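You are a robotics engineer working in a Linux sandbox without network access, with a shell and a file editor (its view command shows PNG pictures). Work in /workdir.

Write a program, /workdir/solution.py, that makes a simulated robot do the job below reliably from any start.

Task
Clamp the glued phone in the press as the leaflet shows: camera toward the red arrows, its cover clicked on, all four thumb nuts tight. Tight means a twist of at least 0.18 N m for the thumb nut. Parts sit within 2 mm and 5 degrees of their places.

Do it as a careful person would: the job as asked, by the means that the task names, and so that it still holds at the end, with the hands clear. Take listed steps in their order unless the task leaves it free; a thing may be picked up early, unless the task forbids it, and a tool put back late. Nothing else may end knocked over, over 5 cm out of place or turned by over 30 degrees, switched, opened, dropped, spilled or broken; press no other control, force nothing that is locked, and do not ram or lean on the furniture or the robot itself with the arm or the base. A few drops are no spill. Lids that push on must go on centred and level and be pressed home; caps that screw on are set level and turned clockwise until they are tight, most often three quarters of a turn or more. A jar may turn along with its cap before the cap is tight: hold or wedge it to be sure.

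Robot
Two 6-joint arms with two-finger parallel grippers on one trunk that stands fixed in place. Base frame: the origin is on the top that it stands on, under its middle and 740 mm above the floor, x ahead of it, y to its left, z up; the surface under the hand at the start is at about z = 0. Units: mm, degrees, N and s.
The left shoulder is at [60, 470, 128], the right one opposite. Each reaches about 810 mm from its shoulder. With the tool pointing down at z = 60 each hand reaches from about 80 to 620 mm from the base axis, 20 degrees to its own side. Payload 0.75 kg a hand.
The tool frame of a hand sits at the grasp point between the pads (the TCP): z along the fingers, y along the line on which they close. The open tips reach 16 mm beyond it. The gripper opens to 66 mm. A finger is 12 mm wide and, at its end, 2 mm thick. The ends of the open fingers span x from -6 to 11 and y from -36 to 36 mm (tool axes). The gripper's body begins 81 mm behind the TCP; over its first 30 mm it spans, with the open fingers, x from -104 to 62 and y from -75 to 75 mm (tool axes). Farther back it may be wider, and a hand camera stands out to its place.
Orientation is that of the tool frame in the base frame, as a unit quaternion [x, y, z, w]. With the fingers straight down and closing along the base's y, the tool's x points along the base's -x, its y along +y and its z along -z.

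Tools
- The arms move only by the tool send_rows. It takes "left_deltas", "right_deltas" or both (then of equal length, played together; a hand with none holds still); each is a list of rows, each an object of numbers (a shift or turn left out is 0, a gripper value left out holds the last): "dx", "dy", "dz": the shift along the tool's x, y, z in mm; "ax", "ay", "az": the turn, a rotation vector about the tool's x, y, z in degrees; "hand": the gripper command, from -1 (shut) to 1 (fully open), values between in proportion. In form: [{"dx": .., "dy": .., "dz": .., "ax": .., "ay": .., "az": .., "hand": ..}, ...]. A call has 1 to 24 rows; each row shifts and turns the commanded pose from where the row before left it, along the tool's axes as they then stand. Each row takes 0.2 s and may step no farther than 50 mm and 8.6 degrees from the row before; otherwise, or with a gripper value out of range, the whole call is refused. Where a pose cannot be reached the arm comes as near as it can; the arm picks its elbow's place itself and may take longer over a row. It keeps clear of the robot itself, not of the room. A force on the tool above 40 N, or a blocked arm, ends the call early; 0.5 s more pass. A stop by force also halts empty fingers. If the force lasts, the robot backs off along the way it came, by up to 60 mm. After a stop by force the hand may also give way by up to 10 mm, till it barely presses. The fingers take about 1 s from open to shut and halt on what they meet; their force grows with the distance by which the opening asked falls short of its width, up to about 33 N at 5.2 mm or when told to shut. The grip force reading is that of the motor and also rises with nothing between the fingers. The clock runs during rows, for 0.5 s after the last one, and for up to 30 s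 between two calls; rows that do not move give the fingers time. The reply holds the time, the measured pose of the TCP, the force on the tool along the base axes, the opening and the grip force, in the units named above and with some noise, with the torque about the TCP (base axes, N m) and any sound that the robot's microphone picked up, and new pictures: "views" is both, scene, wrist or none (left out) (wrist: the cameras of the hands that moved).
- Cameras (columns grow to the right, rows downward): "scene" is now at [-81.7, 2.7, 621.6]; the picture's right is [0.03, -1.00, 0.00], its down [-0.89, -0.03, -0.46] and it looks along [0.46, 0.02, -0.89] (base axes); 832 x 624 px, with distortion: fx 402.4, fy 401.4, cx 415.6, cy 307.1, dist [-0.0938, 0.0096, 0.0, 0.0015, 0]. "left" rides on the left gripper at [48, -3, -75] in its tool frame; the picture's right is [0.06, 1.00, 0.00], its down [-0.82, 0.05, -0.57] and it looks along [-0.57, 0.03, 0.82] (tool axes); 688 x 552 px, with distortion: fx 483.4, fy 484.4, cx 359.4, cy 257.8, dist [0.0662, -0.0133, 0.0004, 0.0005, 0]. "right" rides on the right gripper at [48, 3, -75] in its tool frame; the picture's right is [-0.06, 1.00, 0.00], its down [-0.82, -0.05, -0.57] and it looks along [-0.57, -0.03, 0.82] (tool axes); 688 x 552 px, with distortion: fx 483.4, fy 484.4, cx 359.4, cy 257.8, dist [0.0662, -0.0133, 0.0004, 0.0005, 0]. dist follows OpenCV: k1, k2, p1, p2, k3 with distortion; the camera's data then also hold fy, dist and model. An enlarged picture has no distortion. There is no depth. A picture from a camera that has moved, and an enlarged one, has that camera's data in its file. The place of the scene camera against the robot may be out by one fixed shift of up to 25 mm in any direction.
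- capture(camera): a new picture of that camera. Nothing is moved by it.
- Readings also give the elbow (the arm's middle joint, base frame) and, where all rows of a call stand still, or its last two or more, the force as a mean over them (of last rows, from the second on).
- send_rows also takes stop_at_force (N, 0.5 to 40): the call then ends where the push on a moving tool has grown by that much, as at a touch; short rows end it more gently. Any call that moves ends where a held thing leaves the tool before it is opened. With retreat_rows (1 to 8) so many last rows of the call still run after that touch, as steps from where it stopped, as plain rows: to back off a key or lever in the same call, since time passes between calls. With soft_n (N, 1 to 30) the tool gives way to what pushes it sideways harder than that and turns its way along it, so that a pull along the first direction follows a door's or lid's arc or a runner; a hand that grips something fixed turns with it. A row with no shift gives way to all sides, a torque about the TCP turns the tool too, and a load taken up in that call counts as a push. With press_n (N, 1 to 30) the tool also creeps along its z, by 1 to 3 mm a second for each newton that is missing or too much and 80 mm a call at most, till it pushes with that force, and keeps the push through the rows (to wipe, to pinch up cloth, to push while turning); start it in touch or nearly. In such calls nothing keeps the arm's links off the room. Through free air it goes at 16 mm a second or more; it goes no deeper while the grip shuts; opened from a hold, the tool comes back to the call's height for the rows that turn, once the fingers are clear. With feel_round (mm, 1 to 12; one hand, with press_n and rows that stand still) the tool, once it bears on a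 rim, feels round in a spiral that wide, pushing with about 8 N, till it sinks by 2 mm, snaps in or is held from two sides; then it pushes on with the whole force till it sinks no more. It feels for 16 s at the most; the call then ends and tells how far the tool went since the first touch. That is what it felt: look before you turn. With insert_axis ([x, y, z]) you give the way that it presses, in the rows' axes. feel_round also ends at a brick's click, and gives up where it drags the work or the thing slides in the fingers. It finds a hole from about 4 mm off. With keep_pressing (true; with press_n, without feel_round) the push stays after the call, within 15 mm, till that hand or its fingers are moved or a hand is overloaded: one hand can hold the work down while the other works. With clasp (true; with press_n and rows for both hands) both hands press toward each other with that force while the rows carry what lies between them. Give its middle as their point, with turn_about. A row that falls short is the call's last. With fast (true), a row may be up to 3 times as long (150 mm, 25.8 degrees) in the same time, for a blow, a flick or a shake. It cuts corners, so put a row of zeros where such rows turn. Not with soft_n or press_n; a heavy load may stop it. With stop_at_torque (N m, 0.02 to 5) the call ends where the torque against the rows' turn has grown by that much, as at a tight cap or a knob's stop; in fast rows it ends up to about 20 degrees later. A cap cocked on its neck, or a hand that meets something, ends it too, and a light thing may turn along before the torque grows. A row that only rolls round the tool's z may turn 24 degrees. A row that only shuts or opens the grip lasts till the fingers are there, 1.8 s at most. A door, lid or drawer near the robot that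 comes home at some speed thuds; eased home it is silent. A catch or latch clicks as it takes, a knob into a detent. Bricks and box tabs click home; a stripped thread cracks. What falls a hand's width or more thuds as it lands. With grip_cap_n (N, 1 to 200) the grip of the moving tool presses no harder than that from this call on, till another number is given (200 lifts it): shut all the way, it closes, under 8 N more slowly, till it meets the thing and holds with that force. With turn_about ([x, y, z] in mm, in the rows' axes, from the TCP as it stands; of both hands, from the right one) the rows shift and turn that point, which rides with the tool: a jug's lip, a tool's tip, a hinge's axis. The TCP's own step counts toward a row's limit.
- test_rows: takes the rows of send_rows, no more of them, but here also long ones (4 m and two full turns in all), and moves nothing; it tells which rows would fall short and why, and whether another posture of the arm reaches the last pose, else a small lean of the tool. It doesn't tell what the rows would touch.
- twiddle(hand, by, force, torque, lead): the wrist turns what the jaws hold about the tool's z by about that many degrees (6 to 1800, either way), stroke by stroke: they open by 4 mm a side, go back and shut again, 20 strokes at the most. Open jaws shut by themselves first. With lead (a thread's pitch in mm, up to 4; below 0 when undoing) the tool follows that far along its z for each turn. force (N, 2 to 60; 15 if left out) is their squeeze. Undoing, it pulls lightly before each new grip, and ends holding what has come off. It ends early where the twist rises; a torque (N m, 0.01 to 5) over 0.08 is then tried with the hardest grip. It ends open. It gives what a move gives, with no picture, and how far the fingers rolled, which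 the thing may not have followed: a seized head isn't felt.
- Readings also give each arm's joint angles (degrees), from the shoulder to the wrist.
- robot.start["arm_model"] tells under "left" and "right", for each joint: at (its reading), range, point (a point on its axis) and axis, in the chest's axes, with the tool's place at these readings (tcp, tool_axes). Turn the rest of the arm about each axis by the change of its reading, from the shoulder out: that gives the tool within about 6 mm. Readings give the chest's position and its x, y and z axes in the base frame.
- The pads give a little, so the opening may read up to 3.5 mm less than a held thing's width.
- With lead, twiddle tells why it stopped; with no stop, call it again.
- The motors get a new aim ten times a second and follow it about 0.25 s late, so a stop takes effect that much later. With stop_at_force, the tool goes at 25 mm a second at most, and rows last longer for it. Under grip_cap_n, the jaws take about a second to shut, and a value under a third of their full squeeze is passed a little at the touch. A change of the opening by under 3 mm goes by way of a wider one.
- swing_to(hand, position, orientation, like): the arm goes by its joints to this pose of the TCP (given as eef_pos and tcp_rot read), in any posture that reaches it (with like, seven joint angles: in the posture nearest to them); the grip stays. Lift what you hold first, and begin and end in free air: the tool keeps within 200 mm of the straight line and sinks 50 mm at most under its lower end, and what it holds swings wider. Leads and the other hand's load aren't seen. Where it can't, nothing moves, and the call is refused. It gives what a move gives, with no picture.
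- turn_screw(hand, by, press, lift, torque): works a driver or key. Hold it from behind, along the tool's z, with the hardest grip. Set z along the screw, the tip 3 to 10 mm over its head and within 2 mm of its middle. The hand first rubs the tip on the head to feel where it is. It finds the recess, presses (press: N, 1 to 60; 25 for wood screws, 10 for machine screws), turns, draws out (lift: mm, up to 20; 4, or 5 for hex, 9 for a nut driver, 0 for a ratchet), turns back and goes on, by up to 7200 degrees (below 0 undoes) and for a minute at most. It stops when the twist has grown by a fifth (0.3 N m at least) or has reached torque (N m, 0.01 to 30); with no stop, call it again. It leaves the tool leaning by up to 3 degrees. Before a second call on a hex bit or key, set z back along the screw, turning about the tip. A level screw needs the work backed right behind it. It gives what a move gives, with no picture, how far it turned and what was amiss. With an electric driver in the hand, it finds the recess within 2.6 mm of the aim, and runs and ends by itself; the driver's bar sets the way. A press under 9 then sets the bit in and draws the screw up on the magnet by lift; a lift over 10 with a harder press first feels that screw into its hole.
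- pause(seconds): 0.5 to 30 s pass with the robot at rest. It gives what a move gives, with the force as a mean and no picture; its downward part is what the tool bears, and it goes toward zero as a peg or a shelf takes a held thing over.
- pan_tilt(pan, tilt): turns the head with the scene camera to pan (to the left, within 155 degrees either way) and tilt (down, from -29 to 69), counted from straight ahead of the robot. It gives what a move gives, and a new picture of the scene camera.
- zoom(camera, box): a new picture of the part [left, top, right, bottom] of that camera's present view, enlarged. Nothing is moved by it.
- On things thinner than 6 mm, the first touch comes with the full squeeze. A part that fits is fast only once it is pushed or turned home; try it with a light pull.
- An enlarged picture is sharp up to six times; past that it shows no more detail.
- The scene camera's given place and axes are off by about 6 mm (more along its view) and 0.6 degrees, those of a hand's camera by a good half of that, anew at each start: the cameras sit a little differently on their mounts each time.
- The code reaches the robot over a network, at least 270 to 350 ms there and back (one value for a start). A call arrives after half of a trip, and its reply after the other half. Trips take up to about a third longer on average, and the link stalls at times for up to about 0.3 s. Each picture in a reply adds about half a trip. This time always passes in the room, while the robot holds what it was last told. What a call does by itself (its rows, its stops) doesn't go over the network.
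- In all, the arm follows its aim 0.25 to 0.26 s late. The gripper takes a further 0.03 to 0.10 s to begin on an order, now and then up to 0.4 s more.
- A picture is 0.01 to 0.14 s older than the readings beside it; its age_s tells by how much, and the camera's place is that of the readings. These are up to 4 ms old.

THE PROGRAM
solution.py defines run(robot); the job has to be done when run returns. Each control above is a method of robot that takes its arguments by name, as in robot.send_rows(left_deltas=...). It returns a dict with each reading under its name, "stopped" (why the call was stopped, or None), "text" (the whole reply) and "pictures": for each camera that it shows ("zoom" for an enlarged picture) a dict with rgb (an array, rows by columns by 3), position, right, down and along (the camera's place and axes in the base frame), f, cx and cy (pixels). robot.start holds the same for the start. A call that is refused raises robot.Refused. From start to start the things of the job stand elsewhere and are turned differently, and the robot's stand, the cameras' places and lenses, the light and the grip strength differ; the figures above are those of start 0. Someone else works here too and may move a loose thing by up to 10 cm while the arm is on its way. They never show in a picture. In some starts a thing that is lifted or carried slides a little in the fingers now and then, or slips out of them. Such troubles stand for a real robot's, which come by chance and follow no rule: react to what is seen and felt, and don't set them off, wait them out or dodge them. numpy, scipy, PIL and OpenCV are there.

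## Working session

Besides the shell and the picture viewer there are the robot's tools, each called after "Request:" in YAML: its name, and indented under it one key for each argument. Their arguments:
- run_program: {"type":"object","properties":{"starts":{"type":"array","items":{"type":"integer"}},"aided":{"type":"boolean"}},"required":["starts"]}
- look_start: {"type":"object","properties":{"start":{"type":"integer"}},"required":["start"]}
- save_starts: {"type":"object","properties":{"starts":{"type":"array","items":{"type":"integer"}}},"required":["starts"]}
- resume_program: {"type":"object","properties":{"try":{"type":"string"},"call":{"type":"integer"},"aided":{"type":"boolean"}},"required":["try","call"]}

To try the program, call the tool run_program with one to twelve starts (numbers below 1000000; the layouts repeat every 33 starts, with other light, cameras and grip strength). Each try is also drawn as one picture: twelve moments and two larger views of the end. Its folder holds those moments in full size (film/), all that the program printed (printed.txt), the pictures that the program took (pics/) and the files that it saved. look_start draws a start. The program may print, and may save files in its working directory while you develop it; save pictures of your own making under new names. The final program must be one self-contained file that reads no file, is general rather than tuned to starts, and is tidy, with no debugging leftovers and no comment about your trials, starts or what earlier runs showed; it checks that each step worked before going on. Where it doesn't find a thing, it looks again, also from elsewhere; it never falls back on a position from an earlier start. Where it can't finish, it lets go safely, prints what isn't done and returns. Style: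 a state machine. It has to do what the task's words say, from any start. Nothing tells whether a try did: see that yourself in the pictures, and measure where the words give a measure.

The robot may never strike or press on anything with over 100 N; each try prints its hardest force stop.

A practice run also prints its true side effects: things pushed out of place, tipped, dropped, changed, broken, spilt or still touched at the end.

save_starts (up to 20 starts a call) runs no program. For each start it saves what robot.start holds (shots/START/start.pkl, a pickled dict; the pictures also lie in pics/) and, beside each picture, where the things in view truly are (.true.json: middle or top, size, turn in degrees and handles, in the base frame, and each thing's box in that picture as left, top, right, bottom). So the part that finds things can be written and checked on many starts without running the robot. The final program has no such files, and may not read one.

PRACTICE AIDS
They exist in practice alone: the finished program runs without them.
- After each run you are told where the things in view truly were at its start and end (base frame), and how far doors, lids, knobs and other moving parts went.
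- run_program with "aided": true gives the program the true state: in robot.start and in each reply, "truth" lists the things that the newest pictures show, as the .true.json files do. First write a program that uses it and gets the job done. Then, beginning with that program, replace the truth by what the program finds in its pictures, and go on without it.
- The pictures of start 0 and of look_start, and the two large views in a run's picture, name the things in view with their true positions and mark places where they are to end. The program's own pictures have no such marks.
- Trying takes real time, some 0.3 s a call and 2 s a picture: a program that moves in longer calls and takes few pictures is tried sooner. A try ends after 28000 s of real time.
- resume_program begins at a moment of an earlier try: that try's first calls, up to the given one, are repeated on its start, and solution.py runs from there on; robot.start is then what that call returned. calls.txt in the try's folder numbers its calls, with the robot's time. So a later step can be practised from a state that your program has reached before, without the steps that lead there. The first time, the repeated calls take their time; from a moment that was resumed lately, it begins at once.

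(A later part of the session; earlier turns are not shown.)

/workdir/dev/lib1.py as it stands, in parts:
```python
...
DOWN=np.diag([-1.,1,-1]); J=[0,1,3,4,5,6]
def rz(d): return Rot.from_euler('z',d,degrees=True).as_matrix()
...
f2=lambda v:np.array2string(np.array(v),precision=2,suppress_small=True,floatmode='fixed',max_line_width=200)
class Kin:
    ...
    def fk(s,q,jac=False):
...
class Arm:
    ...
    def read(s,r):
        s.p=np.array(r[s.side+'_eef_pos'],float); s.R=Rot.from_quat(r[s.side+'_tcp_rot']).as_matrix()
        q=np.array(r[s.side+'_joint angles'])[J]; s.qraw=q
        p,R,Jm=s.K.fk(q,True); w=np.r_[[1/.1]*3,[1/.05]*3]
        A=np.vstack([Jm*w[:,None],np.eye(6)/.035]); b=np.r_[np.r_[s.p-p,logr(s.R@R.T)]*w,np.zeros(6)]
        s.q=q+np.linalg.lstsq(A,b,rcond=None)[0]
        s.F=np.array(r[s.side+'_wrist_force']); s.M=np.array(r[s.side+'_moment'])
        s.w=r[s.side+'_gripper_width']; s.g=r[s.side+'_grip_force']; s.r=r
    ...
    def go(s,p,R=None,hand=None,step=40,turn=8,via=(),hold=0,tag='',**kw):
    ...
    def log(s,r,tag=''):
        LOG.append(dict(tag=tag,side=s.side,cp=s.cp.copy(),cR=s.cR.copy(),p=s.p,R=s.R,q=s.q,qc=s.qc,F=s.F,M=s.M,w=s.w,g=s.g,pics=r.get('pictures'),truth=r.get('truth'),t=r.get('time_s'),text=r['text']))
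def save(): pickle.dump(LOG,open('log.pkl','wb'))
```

View /workdir/tmp/a.png

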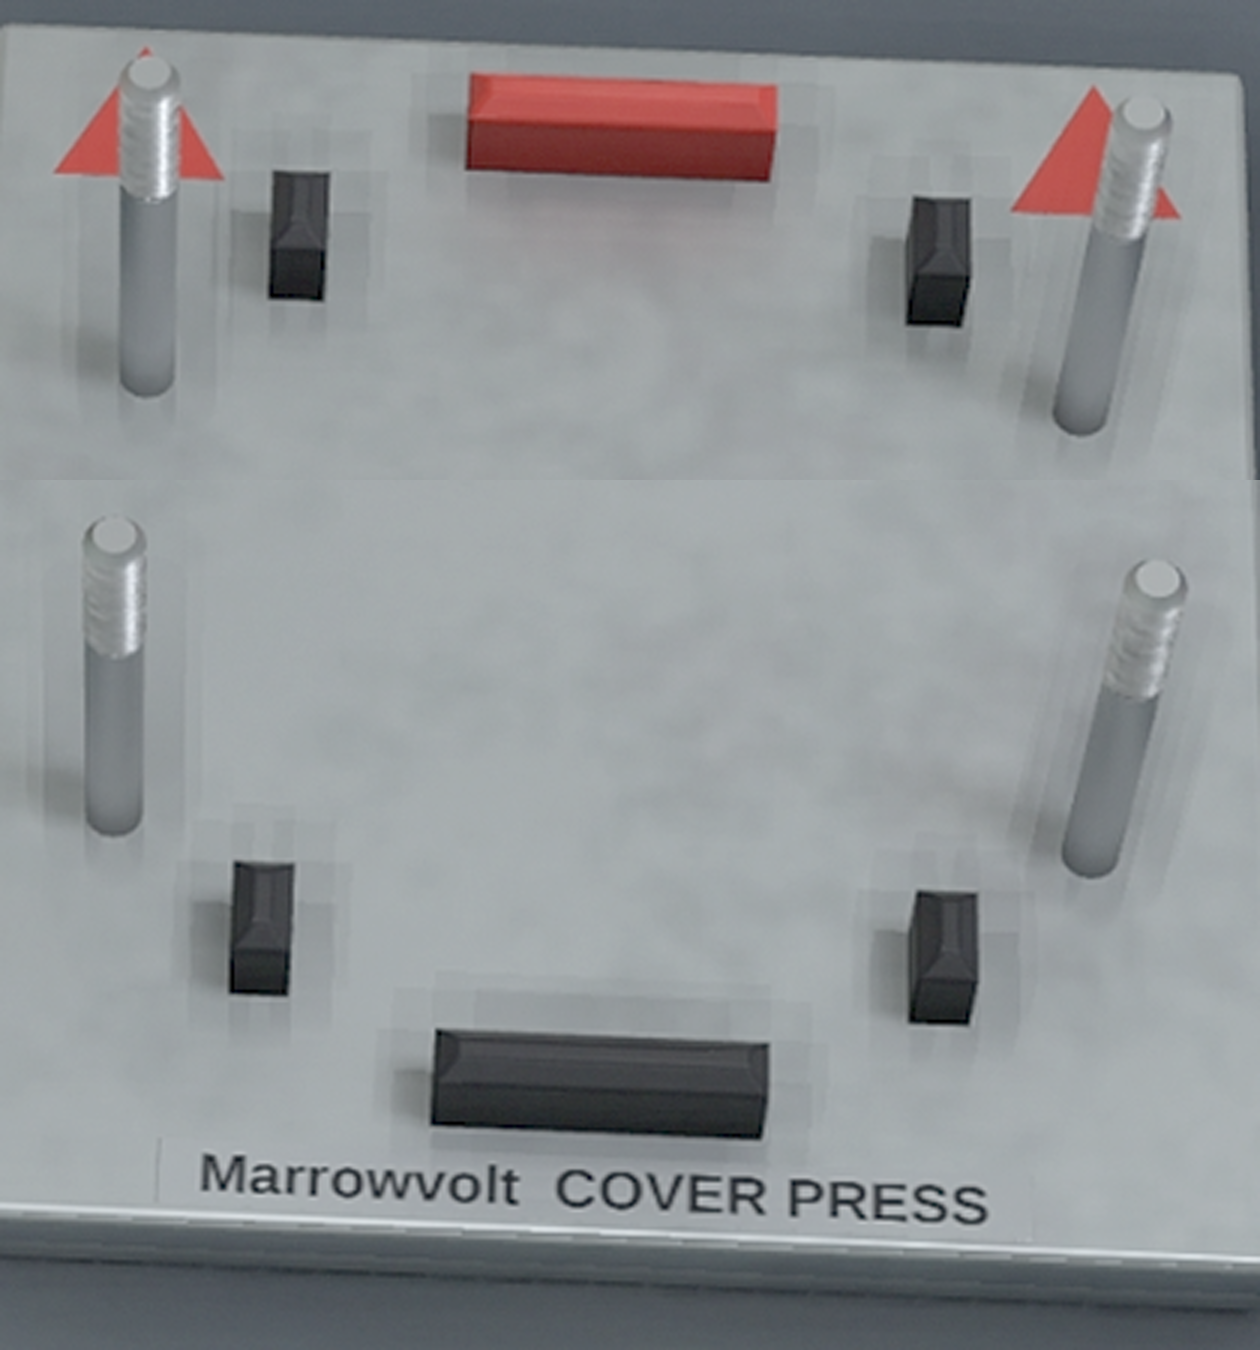

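```bash
cd /workdir && cat > dev/vis0.py <<'EOF'
import numpy as np, cv2
def rv(v): return cv2.Rodrigues(np.radians(np.asarray(v,float)))[0]
def logr(R):
    from scipy.spatial.transform import Rotation as Rot
    return Rot.from_matrix(R).as_rotvec(degrees=True)
LUM=np.array([1,1,1.])/3; RED=np.array([1,-.5,-.5])
class View:
    def __init__(s,pic):
        s.rgb=np.asarray(pic['rgb'],np.float32); s.h,s.w=s.rgb.shape[:2]
        A=np.array([pic['right'],pic['down'],pic['along']],float).T
        u,_,vt=np.linalg.svd(A); s.R=u@vt; s.p=np.array(pic['position'],float)
        s.f=np.array([pic['f'],pic.get('fy',pic['f'])]); s.c=np.array([pic['cx'],pic['cy']])
        s.k=np.array(pic.get('dist',[0]*5),float)
    def pix(s,X):
        z=np.maximum(X[...,2],1); x,y=X[...,0]/z,X[...,1]/z
        r=x*x+y*y; k=s.k; rc=np.minimum(r,2.5); g=1+rc*(k[0]+rc*(k[1]+rc*k[4]))
        return np.stack([x*g+2*k[2]*x*y+k[3]*(r+2*x*x),y*g+k[2]*(r+2*y*y)+2*k[3]*x*y],-1)*s.f+s.c
    def at(s,uv,img=None):
        uv=uv.astype(np.float32)
        return cv2.remap(s.rgb if img is None else img,uv[...,0],uv[...,1],cv2.INTER_LINEAR,borderMode=cv2.BORDER_REPLICATE)
def outline(view,V,gap=5):
    uv=view.pix(V); h=cv2.convexHull((V[:,:2]/np.maximum(V[:,2:],1)*1000).astype(np.float32),returnPoints=False)[:,0]
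    i,j=h,np.roll(h,-1); L=np.linalg.norm(uv[j]-uv[i],axis=1); c=np.r_[0,np.cumsum(L)]
    n=int(np.clip(c[-1]/gap,8,400)); s=(np.arange(n)+.5)*c[-1]/n; k=np.searchsorted(c,s)-1
    fr=(s-c[k])/L[k]; i,j=i[k],j[k]
    P=V[i]+(V[j]-V[i])*fr[:,None]; u=view.pix(P); t=view.pix(P+(V[j]-V[i])*.01)-u; t/=np.linalg.norm(t,axis=1)[:,None]+1e-12
    nn=np.c_[t[:,1],-t[:,0]]
    corner=(L[k]>8)&(np.minimum(fr,1-fr)*L[k]<2)
    return i,j,fr,u,nn,P[:,2],~corner
def seek(view,u,n,w,reach):
    s=np.arange(-reach-2,reach+2.01,.5); t=np.c_[-n[:,1],n[:,0]]
    pr=sum(view.at(u[:,None]+n[:,None]*s[None,:,None]+t[:,None]*o) for o in (-1.2,0,1.2))/3
    pr=(pr*w[:,None]).sum(-1); g=pr[:,:-4]-pr[:,4:]; s=s[2:-2]
    g=cv2.GaussianBlur(g,(5,1),1.0)
    peak=(g[:,1:-1]>=g[:,:-2])&(g[:,1:-1]>g[:,2:])
    k=np.argmax(np.where(peak,g[:,1:-1],0)*np.exp(-.5*(s[1:-1]/reach)**2),1)+1; r=np.arange(len(u))
    a,b,c=g[r,k-1],g[r,k],g[r,k+1]
    return s[k]+.25*(a-c)/np.minimum(a-2*b+c,-1e-6),np.where(peak[r,k-1],b,0)
def hull_mask(view,V,grow,mask=None):
    mask=np.zeros((view.h,view.w),np.uint8) if mask is None else mask
    h=cv2.convexHull(np.clip(view.pix(V),-4000,4000).astype(np.int32))
    cv2.fillConvexPoly(mask,h,1)
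    if grow: cv2.polylines(mask,[h],True,1,2*grow+1)
    return mask
def box(x0,x1,y0,y1,z0,z1): return np.array([[x,y,z] for x in (x0,x1) for y in (y0,y1) for z in (z0,z1)],float)
def circle(x,y,z,r,n=32):
    a=np.arange(n)*2*np.pi/n; return np.c_[x+r*np.cos(a),y+r*np.sin(a),np.full(n,float(z))]
EOF
cat > dev/ba.py <<'EOF'
import sys,pickle; sys.path.insert(0,'dev')
from vis0 import *
from scipy.optimize import least_squares
np.set_printoptions(precision=2,suppress=True,floatmode='fixed',linewidth=200)
G0=dict(px=80,py=65,pt=10,gx=50,gl=5,gy=30,gw=6,gh=10,gc=2,gH=12,ex=62.5,ew=6,el=16,ax0=60,ax1=77,ay=50,aw=9,sx=35,sy=48,sh=50,sr=3,sc=1.3,st=1.7)
def bodies(g):
    B=[(box(-g['px'],g['px'],-g['py'],g['py'],-g['pt'],0),LUM,'plate')]
    def block(x0,x1,y0,y1): 
        c=g['gc']; return np.vstack([box(x0,x1,y0,y1,0,g['gh']),box(x0+c,x1-c,y0+c,y1-c,g['gh'],g['gH'])[1::2]])
    for b in (1,-1):
        B.append((np.array([[g['ax1'],b*g['ay'],0],[g['ax0'],b*g['ay']+g['aw'],0],[g['ax0'],b*g['ay']-g['aw'],0]]),RED,'arrow'))
        B.append((block(g['ex'],g['ex']+g['ew'],-g['el'],g['el'])*[b,1,1],RED if b>0 else -LUM,'end'))
        for a in (1,-1):
            B.append((block(g['gx']-g['gl'],g['gx']+g['gl'],g['gy'],g['gy']+g['gw'])*[a,b,1],-LUM,'guide'))
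    for b in (1,-1):
        for a in (1,-1):
            x,y=a*g['sx'],b*g['sy']
            B.append((np.vstack([circle(x,y,0,g['sr']),circle(x,y,g['sh']-g['sc'],g['sr']),circle(x,y,g['sh'],g['st'])]),None,'stud'))
    return B
def fingermask(v):
    m=np.zeros((v.h,v.w),np.uint8)
    lum=cv2.blur(v.rgb.mean(-1),(3,3))
    cv2.fillPoly(m,[np.array([[0,190],[215,135],[235,200],[125,552],[0,552]]),np.array([[688,160],[505,120],[490,190],[630,552],[688,552]])],1)
    return m
def measure(v,R,p,g,reach,mask,coarse=False):
    B=bodies(g); out=[]
    Vs=[(b[0]-p)@R for b in B]
    for k,(b,V) in enumerate(zip(B,Vs)):
        i,j,fr,u,n,z,ok=outline(v,V,4 if k else 8)
        m=mask.copy()
        for k2,V2 in enumerate(Vs):
            if k2!=k and k2>0 and (B[k2][2]=='stud' or b[2] in('plate','arrow')): hull_mask(v,V2,3,m)
        ok&=(u[:,0]>3)&(u[:,0]<v.w-4)&(u[:,1]>3)&(u[:,1]<v.h-4)
        ok[ok]=m[u[ok,1].astype(int),u[ok,0].astype(int)]==0
        if b[2]=='plate':
            P=b[0][i]+(b[0][j]-b[0][i])*fr[:,None]; ok&=P[:,2]>-.01
        if not ok.any(): continue
        i,j,fr,u,n=i[ok],j[ok],fr[ok],u[ok],n[ok]
        if b[1] is None:
            if reach>3: continue
            s1,g1=seek(v,u,n,np.tile(LUM,(len(u),1)),reach); s2,g2=seek(v,u,n,np.tile(-LUM,(len(u),1)),reach)
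            s=np.where(g1>g2,s1,s2); gg=np.maximum(g1,g2)
        elif coarse: out.append((u,n,b[1])); continue
        else: s,gg=seek(v,u,n,np.tile(b[1],(len(u),1)),reach)
        ok=gg>12
        out.append((k,i[ok],j[ok],fr[ok],(u+n*s[:,None])[ok],n[ok]))
    return out
def resid(v,R,p,B,M):
    return np.concatenate([((v.pix((B[k][0][i]+(B[k][0][j]-B[k][0][i])*fr[:,None]-p)@R)-u)*n).sum(1) for k,i,j,fr,u,n in M])
def solve(v,R,p,g,mask):
    M=measure(v,R,p,g,9,mask*0,True)
    im=cv2.GaussianBlur(v.rgb,(0,0),3); S=np.mgrid[-90:91:3,-90:91:3].reshape(2,-1).T; sc=0
    for u,n,w in M:
        ch=im@w.astype(np.float32); U=u[None]+S[:,None]
        d=np.clip(v.at(U-n*3,ch)-v.at(U+n*3,ch),-25,25)*(v.at(U,mask)==0)
        sc=sc+d.sum(1)
    s=S[np.argmax(sc)]; R=R@rv(np.degrees([s[1]/v.f[0],-s[0]/v.f[0],0]))
    B=bodies(g)
    for reach in (16,10,6,3,3):
        M=measure(v,R,p,g,reach,mask)
        x=least_squares(lambda x:np.r_[resid(v,R@rv(x[:3]),p+x[3:],B,M),x/[3,3,3,10,10,10]],np.zeros(6),loss='cauchy',f_scale=reach/5).x
        R,p=R@rv(x[:3]),p+x[3:]
    r=resid(v,R,p,B,M)
    return R,p,r
if __name__=='__main__':
    D=[]
    for st,y0 in ((1,26),(6,76),(4,-24)):
        for l in pickle.load(open(f'runs/005_start{st}/log.pkl','rb')):
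            if l['tag'] not in('pic','zoom'): continue
            v=View(list(l['pics'].values())[0]); C=np.array([307,y0,16.])
            mask=fingermask(v) if l['tag']=='pic' else np.zeros((v.h,v.w),np.uint8)
            R,p,r=solve(v,v.R,v.p-C,G0,mask)
            print(st,l['side'],len(r),np.median(np.abs(r)).round(2),'drot',logr(R@v.R.T),'dp',p+C-v.p)
            D.append(dict(st=st,l=l,v=v,R=R,p=p,mask=mask,C=C,ok=np.median(np.abs(r))<.7 and len(r)>150))
    g=dict(G0); keys=[k for k in g if k not in('sy','pt')]
    E=[d for d in D if d['ok']]
    for it in range(3):
        H=np.eye(len(keys))*.5; b=np.array([(g[k]-G0[k])*.5 for k in keys]); B=bodies(g); Bk=[bodies({**g,k:g[k]+.01}) for k in keys]
        for d in E:
            v,R,p=d['v'],d['R'],d['p']; M=measure(v,R,p,g,3,d['mask']); r=resid(v,R,p,B,M)
            Jg=np.array([(resid(v,R,p,Bx,M)-r)/.01 for Bx in Bk]).T
            Jp=np.array([(resid(v,R@rv(x[:3]),p+x[3:],B,M)-r)/.01 for x in np.eye(6)*.01]).T
            w=1/(1+(r/.5)**2); Hp=Jp.T@(Jp*w[:,None]); Hx=Jg.T@(Jp*w[:,None])
            H+=Jg.T@(Jg*w[:,None])-Hx@np.linalg.solve(Hp,Hx.T); b+=Jg.T@(w*r)-Hx@np.linalg.solve(Hp,Jp.T@(w*r))
        x=-np.linalg.solve(H,b)*1.3
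        for k,a in zip(keys,x): g[k]+=a
        print({k:round(float(a),2) for k,a in g.items()})
        B=bodies(g); med=[]
        for d in E:
            v,R,p=d['v'],d['R'],d['p']; M=measure(v,R,p,g,3,d['mask'])
            x=least_squares(lambda x:resid(v,R@rv(x[:3]),p+x[3:],B,M),np.zeros(6),loss='cauchy',f_scale=.5).x
            d['R'],d['p']=R@rv(x[:3]),p+x[3:]; med.append(np.median(np.abs(resid(v,d['R'],d['p'],B,M))))
        print(np.mean(med))
    for d in D: d.pop('v'); d['l']=dict(d['l'])
    pickle.dump((g,D),open('tmp/ba.pkl','wb'))
EOF
time python3 dev/ba.py
```

```text
1 right 362 0.56 drot [-2.23 -3.09  0.63] dp [-3.55  3.93 -7.99]
1 right 306 0.47 drot [-2.07 -2.84  1.11] dp [-3.08  4.55 -5.99]
1 right 264 0.37 drot [-2.77 -2.68  1.04] dp [-3.96  7.04 -2.25]
1 right 313 0.47 drot [-3.03 -2.31  1.07] dp [-5.02  7.83 -0.56]
1 right 290 0.41 drot [-3.00 -2.17  1.66] dp [-4.55  7.25 -0.81]
1 right 367 0.44 drot [-1.95 -2.77  0.24] dp [-3.66  1.50 -7.30]
1 right 330 0.49 drot [-1.51 -2.90  0.98] dp [-5.00 -0.58 -6.77]
1 right 360 0.56 drot [-2.40 -2.97  0.80] dp [-3.41  4.14 -7.53]
1 left 326 0.47 drot [-2.71  4.43  4.56] dp [-1.45  3.65  3.51]
1 left 302 0.51 drot [-2.48  4.08  3.64] dp [-2.01  4.09  4.64]
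1 left 323 0.38 drot [-2.58  4.14  5.15] dp [-3.56  1.67  2.74]
1 left 331 0.42 drot [-2.79  3.88  4.96] dp [-6.03  1.66  1.89]
1 left 323 0.41 drot [-2.81  3.84  5.14] dp [-6.29  2.70  0.94]
1 left 315 0.48 drot [-3.17  3.52  4.04] dp [-5.28  4.42 -2.18]
1 left 391 0.58 drot [-2.50  3.80  5.71] dp [-3.12  0.39  5.99]
1 left 320 0.37 drot [-2.40  4.65  4.44] dp [0.81 3.99 4.41]
1 left 291 0.38 drot [-2.58  5.05  4.61] dp [2.72 4.85 5.66]
1 left 389 0.48 drot [-2.69  4.43  4.97] dp [-0.55  3.07  4.26]
1 left 320 0.5 drot [-1.90  3.85  3.20] dp [0.62 1.47 8.62]
1 left 715 0.53 drot [ 0.02 -0.83  0.24] dp [-14.55   0.27  -8.64]
6 right 289 0.43 drot [-0.91 -0.22  0.81] dp [-3.67 -3.13 -5.59]
6 right 282 0.32 drot [-1.43 -0.24  0.81] dp [-2.97 -1.93 -3.05]
6 right 304 0.27 drot [-1.46 -0.18  0.83] dp [-1.51 -1.60 -3.10]
6 right 300 0.24 drot [-1.02 -0.23  1.13] dp [-1.02 -2.07 -4.84]
6 left 295 0.52 drot [-2.44  6.42  2.44] dp [-0.10  8.74  3.24]
6 left 295 0.58 drot [-2.68  6.18  1.20] dp [-0.24  8.48  6.07]
6 left 313 0.37 drot [-2.63  6.36  3.08] dp [-1.91  7.93  2.74]
6 left 329 0.44 drot [-2.92  6.30  2.73] dp [-3.46  8.45  1.19]
6 left 315 0.52 drot [-3.51  6.21  2.97] dp [-2.34 10.70 -2.87]
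6 left 298 0.4 drot [-2.96  6.85  2.05] dp [-0.16 12.02 -1.94]
6 left 381 0.59 drot [-3.60  5.68  3.47] dp [-0.96  5.39  5.89]
6 left 316 0.45 drot [-1.86  6.56  2.43] dp [2.56 7.17 4.11]
6 left 285 0.45 drot [-2.19  6.45  2.38] dp [5.75 6.47 4.64]
6 left 362 0.52 drot [-2.43  6.24  3.00] dp [0.49 7.62 3.80]
6 left 316 0.45 drot [-3.46  5.74  0.57] dp [ 1.49  7.09 11.14]
6 left 538 0.52 drot [ 0.03 -0.45 -0.26] dp [-15.06  -1.24  -5.97]
4 right 350 0.45 drot [0.33 1.81 1.33] dp [-1.26 -5.14 -0.87]
4 right 322 0.47 drot [0.62 1.47 1.78] dp [-2.59 -5.56 -0.80]
4 right 315 0.36 drot [0.60 1.96 0.97] dp [-0.01 -3.82 -0.73]
4 right 276 0.37 drot [0.12 2.04 1.07] dp [-0.01 -0.62  0.67]
4 right 312 0.25 drot [0.61 2.24 1.11] dp [ 0.58 -0.71 -1.47]
4 right 317 0.22 drot [0.89 1.78 1.01] dp [ 0.23 -0.22 -1.24]
4 right 319 0.44 drot [0.05 2.84 1.40] dp [ 2.85 -0.71  1.48]
4 right 363 0.38 drot [0.37 1.93 1.36] dp [-1.83 -6.31 -0.14]
4 right 348 0.45 drot [1.01 1.49 1.35] dp [-3.21 -7.18  0.83]
4 right 399 0.46 drot [0.41 1.91 1.18] dp [-0.49 -5.30 -0.14]
4 right 325 0.5 drot [1.12 1.59 1.84] dp [-0.64 -3.58  1.10]
4 left 333 0.42 drot [-0.40  1.76 -2.28] dp [-4.35  6.81 -0.57]
4 left 297 0.53 drot [-0.57  1.50 -2.70] dp [-5.22  6.69  0.54]
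4 left 307 0.3 drot [ 0.05  1.75 -1.99] dp [-3.56  6.46  0.46]
4 left 319 0.47 drot [ 0.22  1.65 -1.98] dp [-2.72  6.05  1.11]
4 left 333 0.46 drot [ 0.16  1.48 -1.94] dp [-0.91  6.00  0.48]
4 left 320 0.4 drot [ 0.00  1.90 -2.32] dp [-0.43  6.68  0.22]
4 left 379 0.59 drot [-0.13  1.59 -1.96] dp [-2.04  5.10  3.45]
4 left 345 0.39 drot [-0.08  1.99 -2.33] dp [-4.05  4.44  0.35]
4 left 318 0.32 drot [-0.35  1.46 -2.25] dp [-3.76  3.13  0.14]
4 left 404 0.47 drot [-0.24  1.80 -2.13] dp [-3.94  6.06  0.49]
4 left 710 0.63 drot [-0.08 -0.88  0.23] dp [-18.49   6.39   2.17]
{'px': 79.17, 'py': 65.25, 'pt': 10.0, 'gx': 50.03, 'gl': 4.86, 'gy': 30.07, 'gw': 5.82, 'gh': 8.71, 'gc': 2.69, 'gH': 11.27, 'ex': 62.69, 'ew': 5.74, 'el': 15.86, 'ax0': 60.03, 'ax1': 76.83, 'ay': 50.01, 'aw': 8.93, 'sx': 35.01, 'sy': 48.0, 'sh': 50.12, 'sr': 2.88, 'sc': 0.88, 'st': 2.29}
0.1835385964252928
{'px': 79.14, 'py': 65.34, 'pt': 10.0, 'gx': 50.02, 'gl': 4.88, 'gy': 30.08, 'gw': 5.82, 'gh': 8.81, 'gc': 2.42, 'gH': 11.47, 'ex': 62.67, 'ew': 5.78, 'el': 15.87, 'ax0': 60.0, 'ax1': 76.81, 'ay': 50.0, 'aw': 8.93, 'sx': 35.01, 'sy': 48.0, 'sh': 51.1, 'sr': 2.88, 'sc': 1.72, 'st': 1.82}
0.1775253284579488
{'px': 79.13, 'py': 65.37, 'pt': 10.0, 'gx': 50.02, 'gl': 4.88, 'gy': 30.08, 'gw': 5.82, 'gh': 8.79, 'gc': 1.92, 'gH': 10.89, 'ex': 62.66, 'ew': 5.79, 'el': 15.88, 'ax0': 60.0, 'ax1': 76.8, 'ay': 50.0, 'aw': 8.93, 'sx': 35.01, 'sy': 48.0, 'sh': 51.08, 'sr': 2.87, 'sc': 1.65, 'st': 1.87}
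0.17528097057629577
real	1m24.847s
user	1m22.257s
sys	0m2.366s
```

```bash
cd /workdir && cat > dev/cal.py <<'EOF'
import sys,pickle; sys.path.insert(0,'dev')
from lib1 import *
from scipy.optimize import least_squares
np.set_printoptions(precision=2,suppress=True,floatmode='fixed',linewidth=200)
g,D=pickle.load(open('tmp/ba.pkl','rb'))
def camR(pic):
    A=np.array([pic['right'],pic['down'],pic['along']],float).T
    u,_,vt=np.linalg.svd(A); return u@vt
def chain(K,q):
    R=np.eye(3);t=np.zeros(3);P=[];A=[]
    for i in range(6):
        A.append(R@K.ax[i]);P.append(R@K.pt[i]+t)
        Ri=rv(K.ax[i]*(q[i]-K.at[i])); t=t+R@(K.pt[i]-Ri@K.pt[i]); R=R@Ri
    return np.array(P),np.array(A),R@K.tcp+t
def torque(K,q):
    P,A,tcp=chain(K,q)
    ms=[(1,(P[1]+P[2])/2*.4+P[2]*.6,.8),(2,(P[2]+P[4])/2,.7),(5,P[4]*.6+tcp*.4,.9)]
    return np.array([sum(np.cross((c-P[j])/1000,[0,0,-9.81*m])@A[j] for k,c,m in ms if k>=j) for j in range(6)])
for mode in sys.argv[1:]:
  print('=====',mode)
  for st in (1,6,4):
    start=pickle.load(open(f'shots/{st}/start.pkl','rb'))
    K={s:Kin(start,s) for s in('left','right')}
    E=[d for d in D if d['st']==st and d['l']['tag']=='pic']
    for d in E:
        l=d['l']; pic=l['pics'][l['side']]; p,R=K[l['side']].fk(l['q'])
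        d['m']=(R.T@(pic['position']-p),R.T@camR(pic)); d['tq']=torque(K[l['side']],l['q'])
    N=24
    def res(x,show=False):
        out=[]
        for d in E:
            s=d['l']['side']; a=x[4:4+N] if s=='left' else x[4+N:]
            q=d['l']['q']+a[:6]
            if 's' in mode: q=q+a[12:18]*d['tq']
            if 'b' in mode: q=q+a[18:24]*np.tanh((d['l']['q']-d['l']['qc'])/.2)
            p,R=K[s].fk(q)
            cp=p+R@(d['m'][0]+a[6:9]); cR=R@rv(a[9:12])@d['m'][1]
            W=rz(x[3]); mp=d['C']+x[:3]+W@d['p']; mR=W@d['R']
            # compare at a point 120 mm along the view
            r=np.r_[(mp+mR[:,2]*120)-(cp+cR[:,2]*120),logr(mR@cR.T)]
            out.append(r/[.3,.3,.3,.12,.12,.12])
            if show and 'v' in mode: print(s,r)
        if show: print(st,'rms',np.sqrt(np.mean(np.square(out),0))*[.3,.3,.3,.12,.12,.12])
        pri=np.r_[[2.5]*6,[2.5]*3,[.3]*3,[.3]*6,[.3]*6]
        return np.r_[np.concatenate(out),x[:4]/[5,5,3,1],x[4:]/np.r_[pri,pri]]
    x=least_squares(res,np.zeros(4+2*N)).x; res(x,True)
    print(' press',x[:4])
    for a in (x[4:4+N],x[4+N:]): print(' off',a[:6],'mount',a[6:12],'sag',a[12:18] if 's' in mode else '','back',a[18:] if 'b' in mode else '')
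EOF
python3 dev/cal.py o s sb
```

```text
===== o
1 rms [0.10 0.14 0.22 0.05 0.05 0.02]
 press [ 5.34 -3.92  1.19  0.18]
 off [-1.92 -0.37  0.34  5.55 -0.57  2.15] mount [-0.79  0.75 -0.18 -0.28 -0.11 -0.04] sag  back 
 off [ 0.77  0.44 -0.63 -3.29  1.17 -0.38] mount [-2.89  0.41  2.56 -0.03 -0.02 -0.01] sag  back 
6 rms [0.18 0.12 0.17 0.07 0.05 0.04]
 press [ 3.94 -1.40  2.67  1.01]
 off [-3.43 -0.39  0.03  7.43  1.78 -1.26] mount [ 2.47 -0.61  2.53 -0.06 -0.38  0.03] sag  back 
 off [-0.03  0.32 -0.57 -0.61  1.09 -2.02] mount [ 2.23 -2.39  2.33 -0.12  0.06  0.00] sag  back 
4 rms [0.13 0.12 0.15 0.06 0.06 0.03]
 press [ 4.71 -0.50  1.09 -0.12]
 off [-0.94 -0.20  0.05  1.73  0.66 -3.25] mount [ 2.64 -0.22  1.25 -0.20  0.18  0.05] sag  back 
 off [-0.95  0.02 -0.13  2.08  0.76 -2.29] mount [-1.25 -2.13  1.10 -0.11 -0.17 -0.01] sag  back 
===== s
1 rms [0.10 0.14 0.20 0.05 0.04 0.02]
 press [ 4.82 -3.53  1.82  0.16]
 off [-1.88 -0.83  0.35  5.54 -0.55  2.16] mount [-0.75  0.78 -0.28 -0.27 -0.10 -0.04] sag [ 0.00  0.04  0.03 -0.08 -0.00  0.00] back 
 off [ 0.83  0.55 -0.35 -3.28  1.22 -0.30] mount [-2.88  0.54  2.05 -0.02 -0.03 -0.01] sag [-0.00 -0.01 -0.10 -0.02  0.01 -0.00] back 
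6 rms [0.17 0.13 0.15 0.07 0.05 0.04]
 press [ 2.98 -1.28  3.42  0.92]
 off [-3.34 -0.74  0.50  7.43  1.82 -1.25] mount [ 2.51 -0.58  2.31 -0.06 -0.38  0.03] sag [ 0.00  0.03 -0.11 -0.03 -0.01 -0.00] back 
 off [ 0.06  0.08 -0.47 -0.62  1.13 -1.84] mount [ 2.20 -2.21  2.29 -0.12  0.07  0.00] sag [-0.00  0.01 -0.01 -0.00  0.01 -0.00] back 
4 rms [0.14 0.12 0.13 0.05 0.05 0.03]
 press [ 3.65 -0.73  1.93 -0.08]
 off [-0.83 -0.47  0.02  1.72  0.70 -3.09] mount [ 2.66 -0.35  0.96 -0.19  0.18  0.05] sag [ 0.00  0.02  0.02 -0.06  0.01 -0.00] back 
 off [-0.85 -0.37  0.16  2.08  0.77 -2.23] mount [-1.21 -2.16  0.91 -0.13 -0.17 -0.01] sag [ 0.00  0.03 -0.04 -0.01 -0.20 -0.00] back 
===== sb
1 rms [0.09 0.12 0.13 0.05 0.05 0.02]
 press [ 4.76 -3.56  1.70  0.15]
 off [-1.88 -0.58  0.33  5.54 -0.55  2.16] mount [-0.76  0.80 -0.22 -0.28 -0.10 -0.04] sag [-0.00  0.01  0.03 -0.07 -0.02 -0.00] back [-0.00 -0.02  0.01  0.00  0.02  0.02]
 off [ 0.84  0.50 -0.29 -3.28  1.20 -0.29] mount [-2.93  0.55  2.20 -0.03 -0.02 -0.01] sag [ 0.00 -0.01 -0.10 -0.03  0.00 -0.00] back [-0.02  0.01  0.01  0.00  0.01 -0.01]
6 rms [0.11 0.14 0.10 0.07 0.05 0.04]
 press [ 2.72 -1.01  3.28  0.84]
 off [-3.33 -0.77  0.64  7.45  1.85 -1.33] mount [ 2.49 -0.50  2.57 -0.08 -0.37  0.03] sag [ 0.00  0.03 -0.13 -0.02 -0.04 -0.00] back [-0.03 -0.00  0.03  0.03  0.06 -0.01]
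 off [ 0.10  0.84 -0.35 -0.62  1.06 -1.72] mount [ 1.98 -2.05  2.28 -0.11  0.09  0.00] sag [ 0.00 -0.08 -0.02 -0.00 -0.00  0.00] back [-0.02 -0.02  0.05 -0.02  0.03 -0.02]
4 rms [0.13 0.11 0.11 0.05 0.05 0.03]
 press [ 3.70 -0.68  1.88 -0.09]
 off [-0.83 -0.43  0.04  1.70  0.68 -3.11] mount [ 2.64 -0.31  1.06 -0.20  0.18  0.05] sag [ 0.00  0.02  0.02 -0.07 -0.01  0.00] back [-0.01  0.00  0.02 -0.03  0.03  0.01]
 off [-0.86 -0.29  0.05  2.02  0.75 -2.23] mount [-1.19 -2.15  0.80 -0.12 -0.17 -0.01] sag [-0.00  0.02 -0.01 -0.01 -0.18 -0.00] back [ 0.01  0.00  0.02 -0.06  0.01  0.01]
```

```bash
cd /workdir
cat > dev/e3.py <<'EOF'
def run(robot):
    L,R=Arm(robot,'left'),Arm(robot,'right')
    rng=np.random.default_rng(2)
    L.go([340,290,220],DOWN)
    R.go([300,-60,120],DOWN,hold=2)
    A=R
    dirs=np.array([1,1,1,1,1,1.]); cnt=np.zeros(6)
    for i in range(70):
        e=A.q-A.qc
        step=np.zeros(6)
        for j in range(6):
            if cnt[j]>=5:
                dirs[j]*=-1; cnt[j]=0; step[j]=[.3,1.6,.7,.3,.4,.4][j]
            else: step[j]=rng.choice([.05,.1,.2,.3])*(1.5 if j==1 else 1)
        q0=A.q.copy()
        A.go(*A.K.fk(A.qc+dirs*step),hold=2 if i<40 else 0,tag='s')
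        cnt+=((A.q-q0)*dirs>.04)
        if i%7==6: r=robot.pause(seconds=1); A.read(r); A.log(r,'pause')
    save()
EOF
cat dev/lib1.py dev/e3.py > solution.py
```

```text
(no output)
```

Request:
run_program:
  starts: [1,2]

```text
start 1: the program ran to its end; ended at 115 s after 82 calls; force stops 0; side effects: none; picture: runs/006_start1/film.png
truly, at the start (base frame, mm): green press pad middle [263.0, 167.0, 17.0], turned -90.0 degrees; glued phone middle [407.0, 167.0, 18.0], turned -90.0 degrees; orange press pad middle [394.0, 253.0, 11.0], turned 85.0 degrees; press bar middle [389.0, -161.0, 11.0], turned -90.0 degrees; press bar middle [452.0, -143.0, 11.0], turned 69.0 degrees; stop sleeve middle [440.0, 90.0, 18.0], turned 146.0 degrees; buffer ring middle [429.0, 53.0, 10.0], turned -114.0 degrees; stop sleeve middle [247.0, -86.0, 18.0], turned -175.0 degrees; buffer ring middle [156.0, 99.0, 4.0], turned 157.0 degrees; stop sleeve middle [341.0, -103.0, 18.0], turned -28.0 degrees; buffer ring middle [378.0, -255.0, 10.0], turned 14.0 degrees; stop sleeve middle [210.0, -100.0, 18.0], turned 54.0 degrees; buffer ring middle [101.0, -98.0, 4.0], turned 5.0 degrees; white phone cover middle [263.0, 270.0, 15.0], turned -90.0 degrees; thumb nut middle [431.0, 12.0, 13.0], turned 97.0 degrees; thumb nut middle [151.0, -64.0, 7.0], turned 53.0 degrees
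truly, at the end (base frame, mm): green press pad middle [263.0, 167.0, 17.0], turned -90.0 degrees; glued phone middle [407.0, 167.0, 18.0], turned -90.0 degrees; orange press pad middle [394.0, 253.0, 11.0], turned 85.0 degrees; press bar middle [389.0, -161.0, 11.0], turned -90.0 degrees; press bar middle [452.0, -143.0, 11.0], turned 69.0 degrees; stop sleeve middle [440.0, 90.0, 18.0], turned 146.0 degrees; buffer ring middle [429.0, 53.0, 10.0], turned -114.0 degrees; stop sleeve middle [247.0, -86.0, 18.0], turned -175.0 degrees; buffer ring middle [156.0, 99.0, 4.0], turned 157.0 degrees; stop sleeve middle [341.0, -103.0, 18.0], turned -28.0 degrees; buffer ring middle [378.0, -255.0, 10.0], turned 14.0 degrees; stop sleeve middle [210.0, -100.0, 18.0], turned 54.0 degrees; buffer ring middle [101.0, -98.0, 4.0], turned 5.0 degrees; white phone cover middle [263.0, 270.0, 15.0], turned -90.0 degrees; thumb nut middle [431.0, 12.0, 13.0], turned 97.0 degrees; thumb nut middle [151.0, -64.0, 7.0], turned 53.0 degrees

start 2: the program ran to its end; ended at 116 s after 82 calls; force stops 0; side effects: none; picture: runs/006_start2/film.png
truly, at the start (base frame, mm): green press pad middle [263.0, 167.0, 17.0], turned -90.0 degrees; glued phone middle [407.0, 167.0, 18.0], turned -90.0 degrees; orange press pad middle [422.0, 264.0, 11.0], turned -54.0 degrees; press bar middle [389.0, -161.0, 11.0], turned -90.0 degrees; press bar middle [445.0, -161.0, 11.0], turned -90.0 degrees; stop sleeve middle [419.0, -45.0, 18.0], turned 0.0 degrees; buffer ring middle [213.0, -264.0, 10.0], turned -73.0 degrees; stop sleeve middle [412.0, -16.0, 18.0], turned -93.0 degrees; buffer ring middle [127.0, -258.0, 4.0], turned 76.0 degrees; stop sleeve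 middle [267.0, -174.0, 18.0], turned -136.0 degrees; buffer ring middle [109.0, -111.0, 4.0], turned 112.0 degrees; stop sleeve middle [194.0, -21.0, 18.0], turned -123.0 degrees; buffer ring middle [137.0, -207.0, 4.0], turned -80.0 degrees; white phone cover middle [263.0, 270.0, 15.0], turned -90.0 degrees; thumb nut middle [139.0, 175.0, 7.0], turned 87.0 degrees; thumb nut middle [351.0, -71.0, 13.0], turned -174.0 degrees
truly, at the end (base frame, mm): green press pad middle [263.0, 167.0, 17.0], turned -90.0 degrees; glued phone middle [407.0, 167.0, 18.0], turned -90.0 degrees; orange press pad middle [422.0, 264.0, 11.0], turned -54.0 degrees; press bar middle [389.0, -161.0, 11.0], turned -90.0 degrees; press bar middle [445.0, -161.0, 11.0], turned -90.0 degrees; stop sleeve middle [419.0, -45.0, 18.0], turned 0.0 degrees; buffer ring middle [213.0, -264.0, 10.0], turned -73.0 degrees; stop sleeve middle [412.0, -16.0, 18.0], turned -93.0 degrees; buffer ring middle [127.0, -258.0, 4.0], turned 76.0 degrees; stop sleeve middle [267.0, -174.0, 18.0], turned -136.0 degrees; buffer ring middle [109.0, -111.0, 4.0], turned 112.0 degrees; stop sleeve middle [194.0, -21.0, 18.0], turned -123.0 degrees; buffer ring middle [137.0, -207.0, 4.0], turned -80.0 degrees; white phone cover middle [263.0, 270.0, 15.0], turned -90.0 degrees; thumb nut middle [139.0, 175.0, 7.0], turned 87.0 degrees; thumb nut middle [351.0, -71.0, 13.0], turned -174.0 degrees
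```

```bash
cd /workdir && python3 -c "import matplotlib" ; cat > dev/plot.py <<'EOF'
import numpy as np, cv2
def plot(series,w=700,h=200,title='',marks=(),grid=None):
    im=np.full((h,w,3),255,np.uint8)
    lo=min(np.min(s) for s in series); hi=max(np.max(s) for s in series); pad=(hi-lo)*.05+1e-9; lo-=pad; hi+=pad
    n=max(len(s) for s in series)
    Y=lambda v:int(h-(v-lo)/(hi-lo)*h); X=lambda i:int(40+i*(w-45)/max(n-1,1))
    grid=grid or 10**np.floor(np.log10((hi-lo)/2.5))
    while (hi-lo)/grid>12: grid*=2
    for v in np.arange(np.ceil(lo/grid)*grid,hi,grid):
        cv2.line(im,(38,Y(v)),(w,Y(v)),(220,220,220)); cv2.putText(im,'%.1f'%v,(0,Y(v)+4),0,.35,(0,0,0))
    for i in marks: cv2.line(im,(X(i),0),(X(i),h),(200,240,200))
    for s,c in zip(series,[(255,0,0),(0,0,255),(0,150,0),(0,150,200)]):
        P=np.array([(X(i),Y(v)) for i,v in enumerate(s)]); cv2.polylines(im,[P],False,c,1,cv2.LINE_AA)
        for p in P: cv2.circle(im,tuple(map(int,p)),2,c,-1)
    cv2.putText(im,title,(60,14),0,.5,(0,0,0)); return im
EOF
python3 -c "
import sys,pickle; sys.path.insert(0,'dev')
from plot import *
L=pickle.load(open('runs/006_start1/log.pkl','rb'))[1:]
q=np.array([l['q'] for l in L]); qc=np.array([l['qc'] for l in L]); m=[i for i,l in enumerate(L) if l['tag']=='pause']
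cv2.imwrite('tmp/a.png',np.vstack([np.hstack([plot([qc[:,j],q[:,j]],title='j%d cmd blue, meas red'%(j+1),marks=m),plot([(q-qc)[:,j]],marks=m)]) for j in range(6)]))"
```

```text
Traceback (most recent call last):
  File "<string>", line 1, in <module>
    import matplotlib
ModuleNotFoundError: No module named 'matplotlib'
```

View /workdir/tmp/a.png

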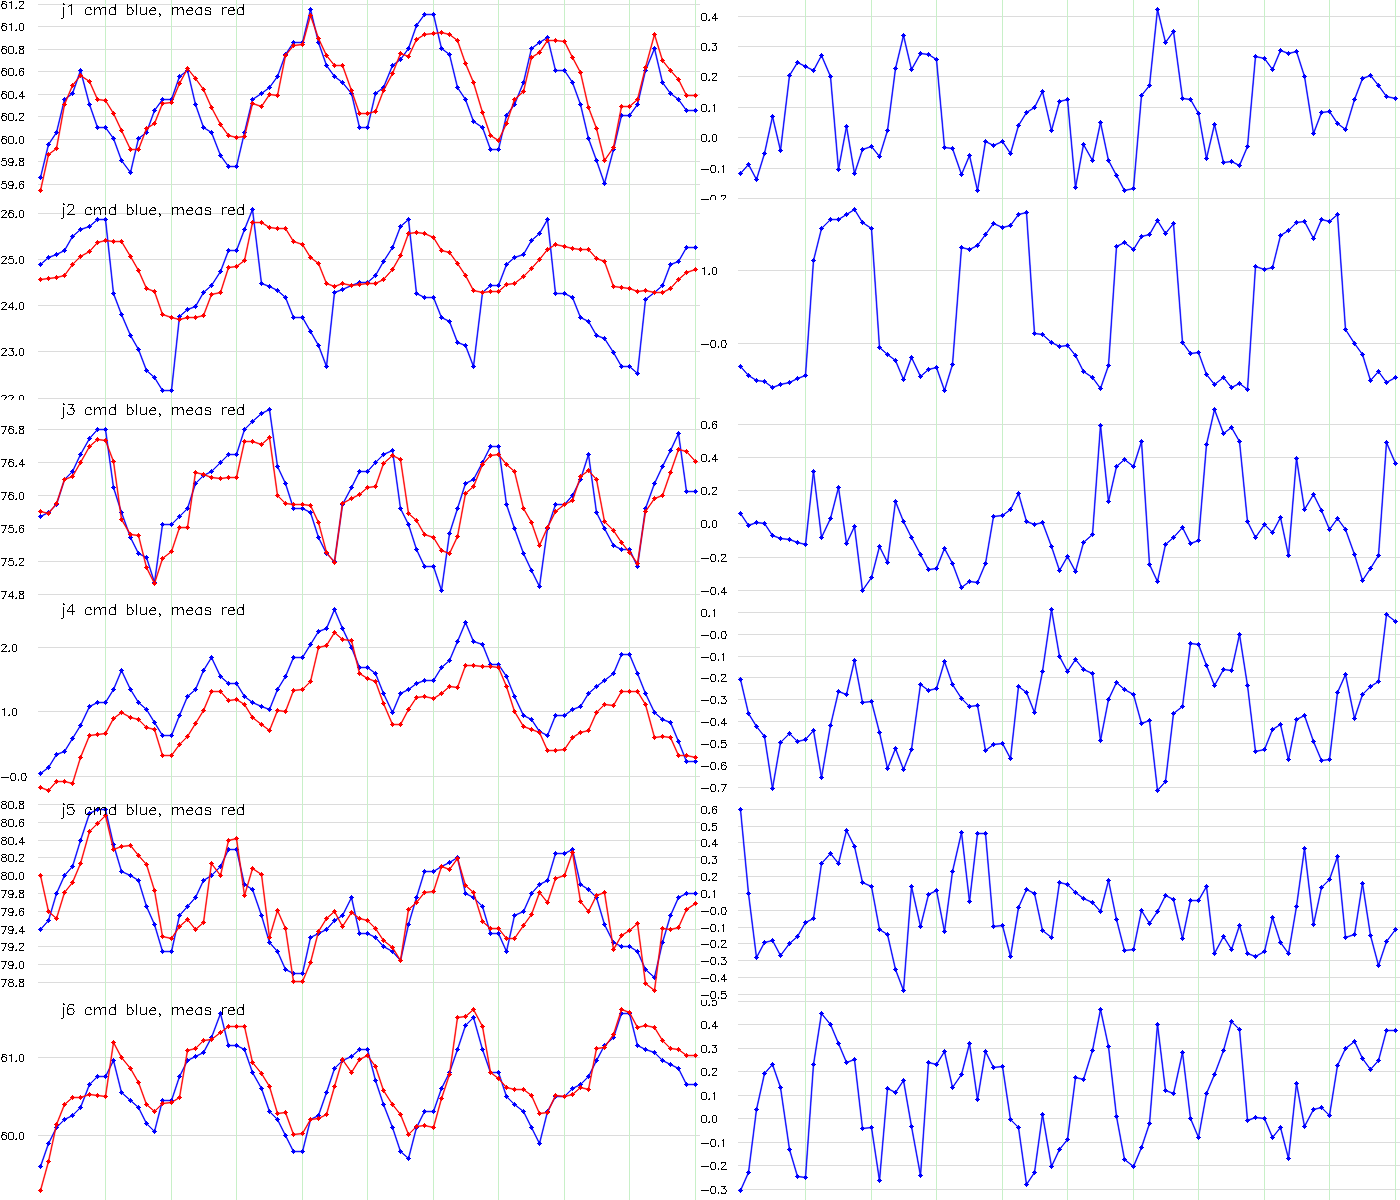

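```bash
cd /workdir && python3 -c "
import sys,pickle; sys.path.insert(0,'dev')
from plot import *
from lib1 import *
ims=[]
K=Kin(pickle.load(open('shots/1/start.pkl','rb')),'right')
L=pickle.load(open('runs/006_start1/log.pkl','rb'))[1:]
q=np.array([l['q'] for l in L]); qc=np.array([l['qc'] for l in L]); m=[i for i,l in enumerate(L) if l['tag']=='pause']
T=[]
for l in L:
    Jm=K.fk(l['q'],True)[2]; T.append(Jm[:3].T@l['F']*180/np.pi/1000+Jm[3:].T@l['M'])
T=np.array(T); E=q-qc
for j in range(6):
    A=np.c_[E[:,j],np.ones(len(E))]; c=np.linalg.lstsq(A,T[:,j],rcond=None)[0]
    print(j,c,'resid deg',np.std(T[:,j]-A@c)/abs(c[0]),'pause moves',f2([q[i,j]-q[i-1,j] for i in m]))
    ims.append(plot([E[:,j],(T[:,j]-c[1])/c[0]],w=1400,h=170,title='j%d err blue, from torque red'%(j+1),marks=m))
cv2.imwrite('tmp/a.png',np.vstack(ims))
P=np.array([l['p']-l['cp'] for l in L]); print(P.std(0))
"
```

```text
0 [ 1.27326526 -0.0783271 ] resid deg 0.2164105748424701 pause moves [-0.01  0.01 -0.02  0.01  0.00  0.01 -0.04 -0.01  0.00 -0.01]
1 [ 1.0491994  -0.24969105] resid deg 1.2975672438308614 pause moves [ 0.04 -0.08  0.03 -0.06  0.01 -0.10  0.01 -0.04 -0.02  0.07]
2 [ 6.53402898 -0.22309388] resid deg 0.36295268718787893 pause moves [-0.01  0.08  0.01  0.00  0.08 -0.04  0.02  0.08 -0.11 -0.13]
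3 [0.3572158  0.13586671] resid deg 0.40389902208185685 pause moves [ 0.01  0.00  0.01  0.01 -0.07 -0.02 -0.01  0.01  0.00 -0.03]
4 [ 0.99139015 -0.30419351] resid deg 1.8989962585033582 pause moves [ 0.08 -0.02  0.02  0.00 -0.01  0.01 -0.00  0.03  0.05  0.07]
5 [ 0.11460444 -0.01080814] resid deg 0.32076612922061615 pause moves [-0.01  0.00 -0.01  0.00  0.04 -0.03 -0.08 -0.00 -0.04  0.00]
[1.07105869 1.27118801 7.85443279]
```

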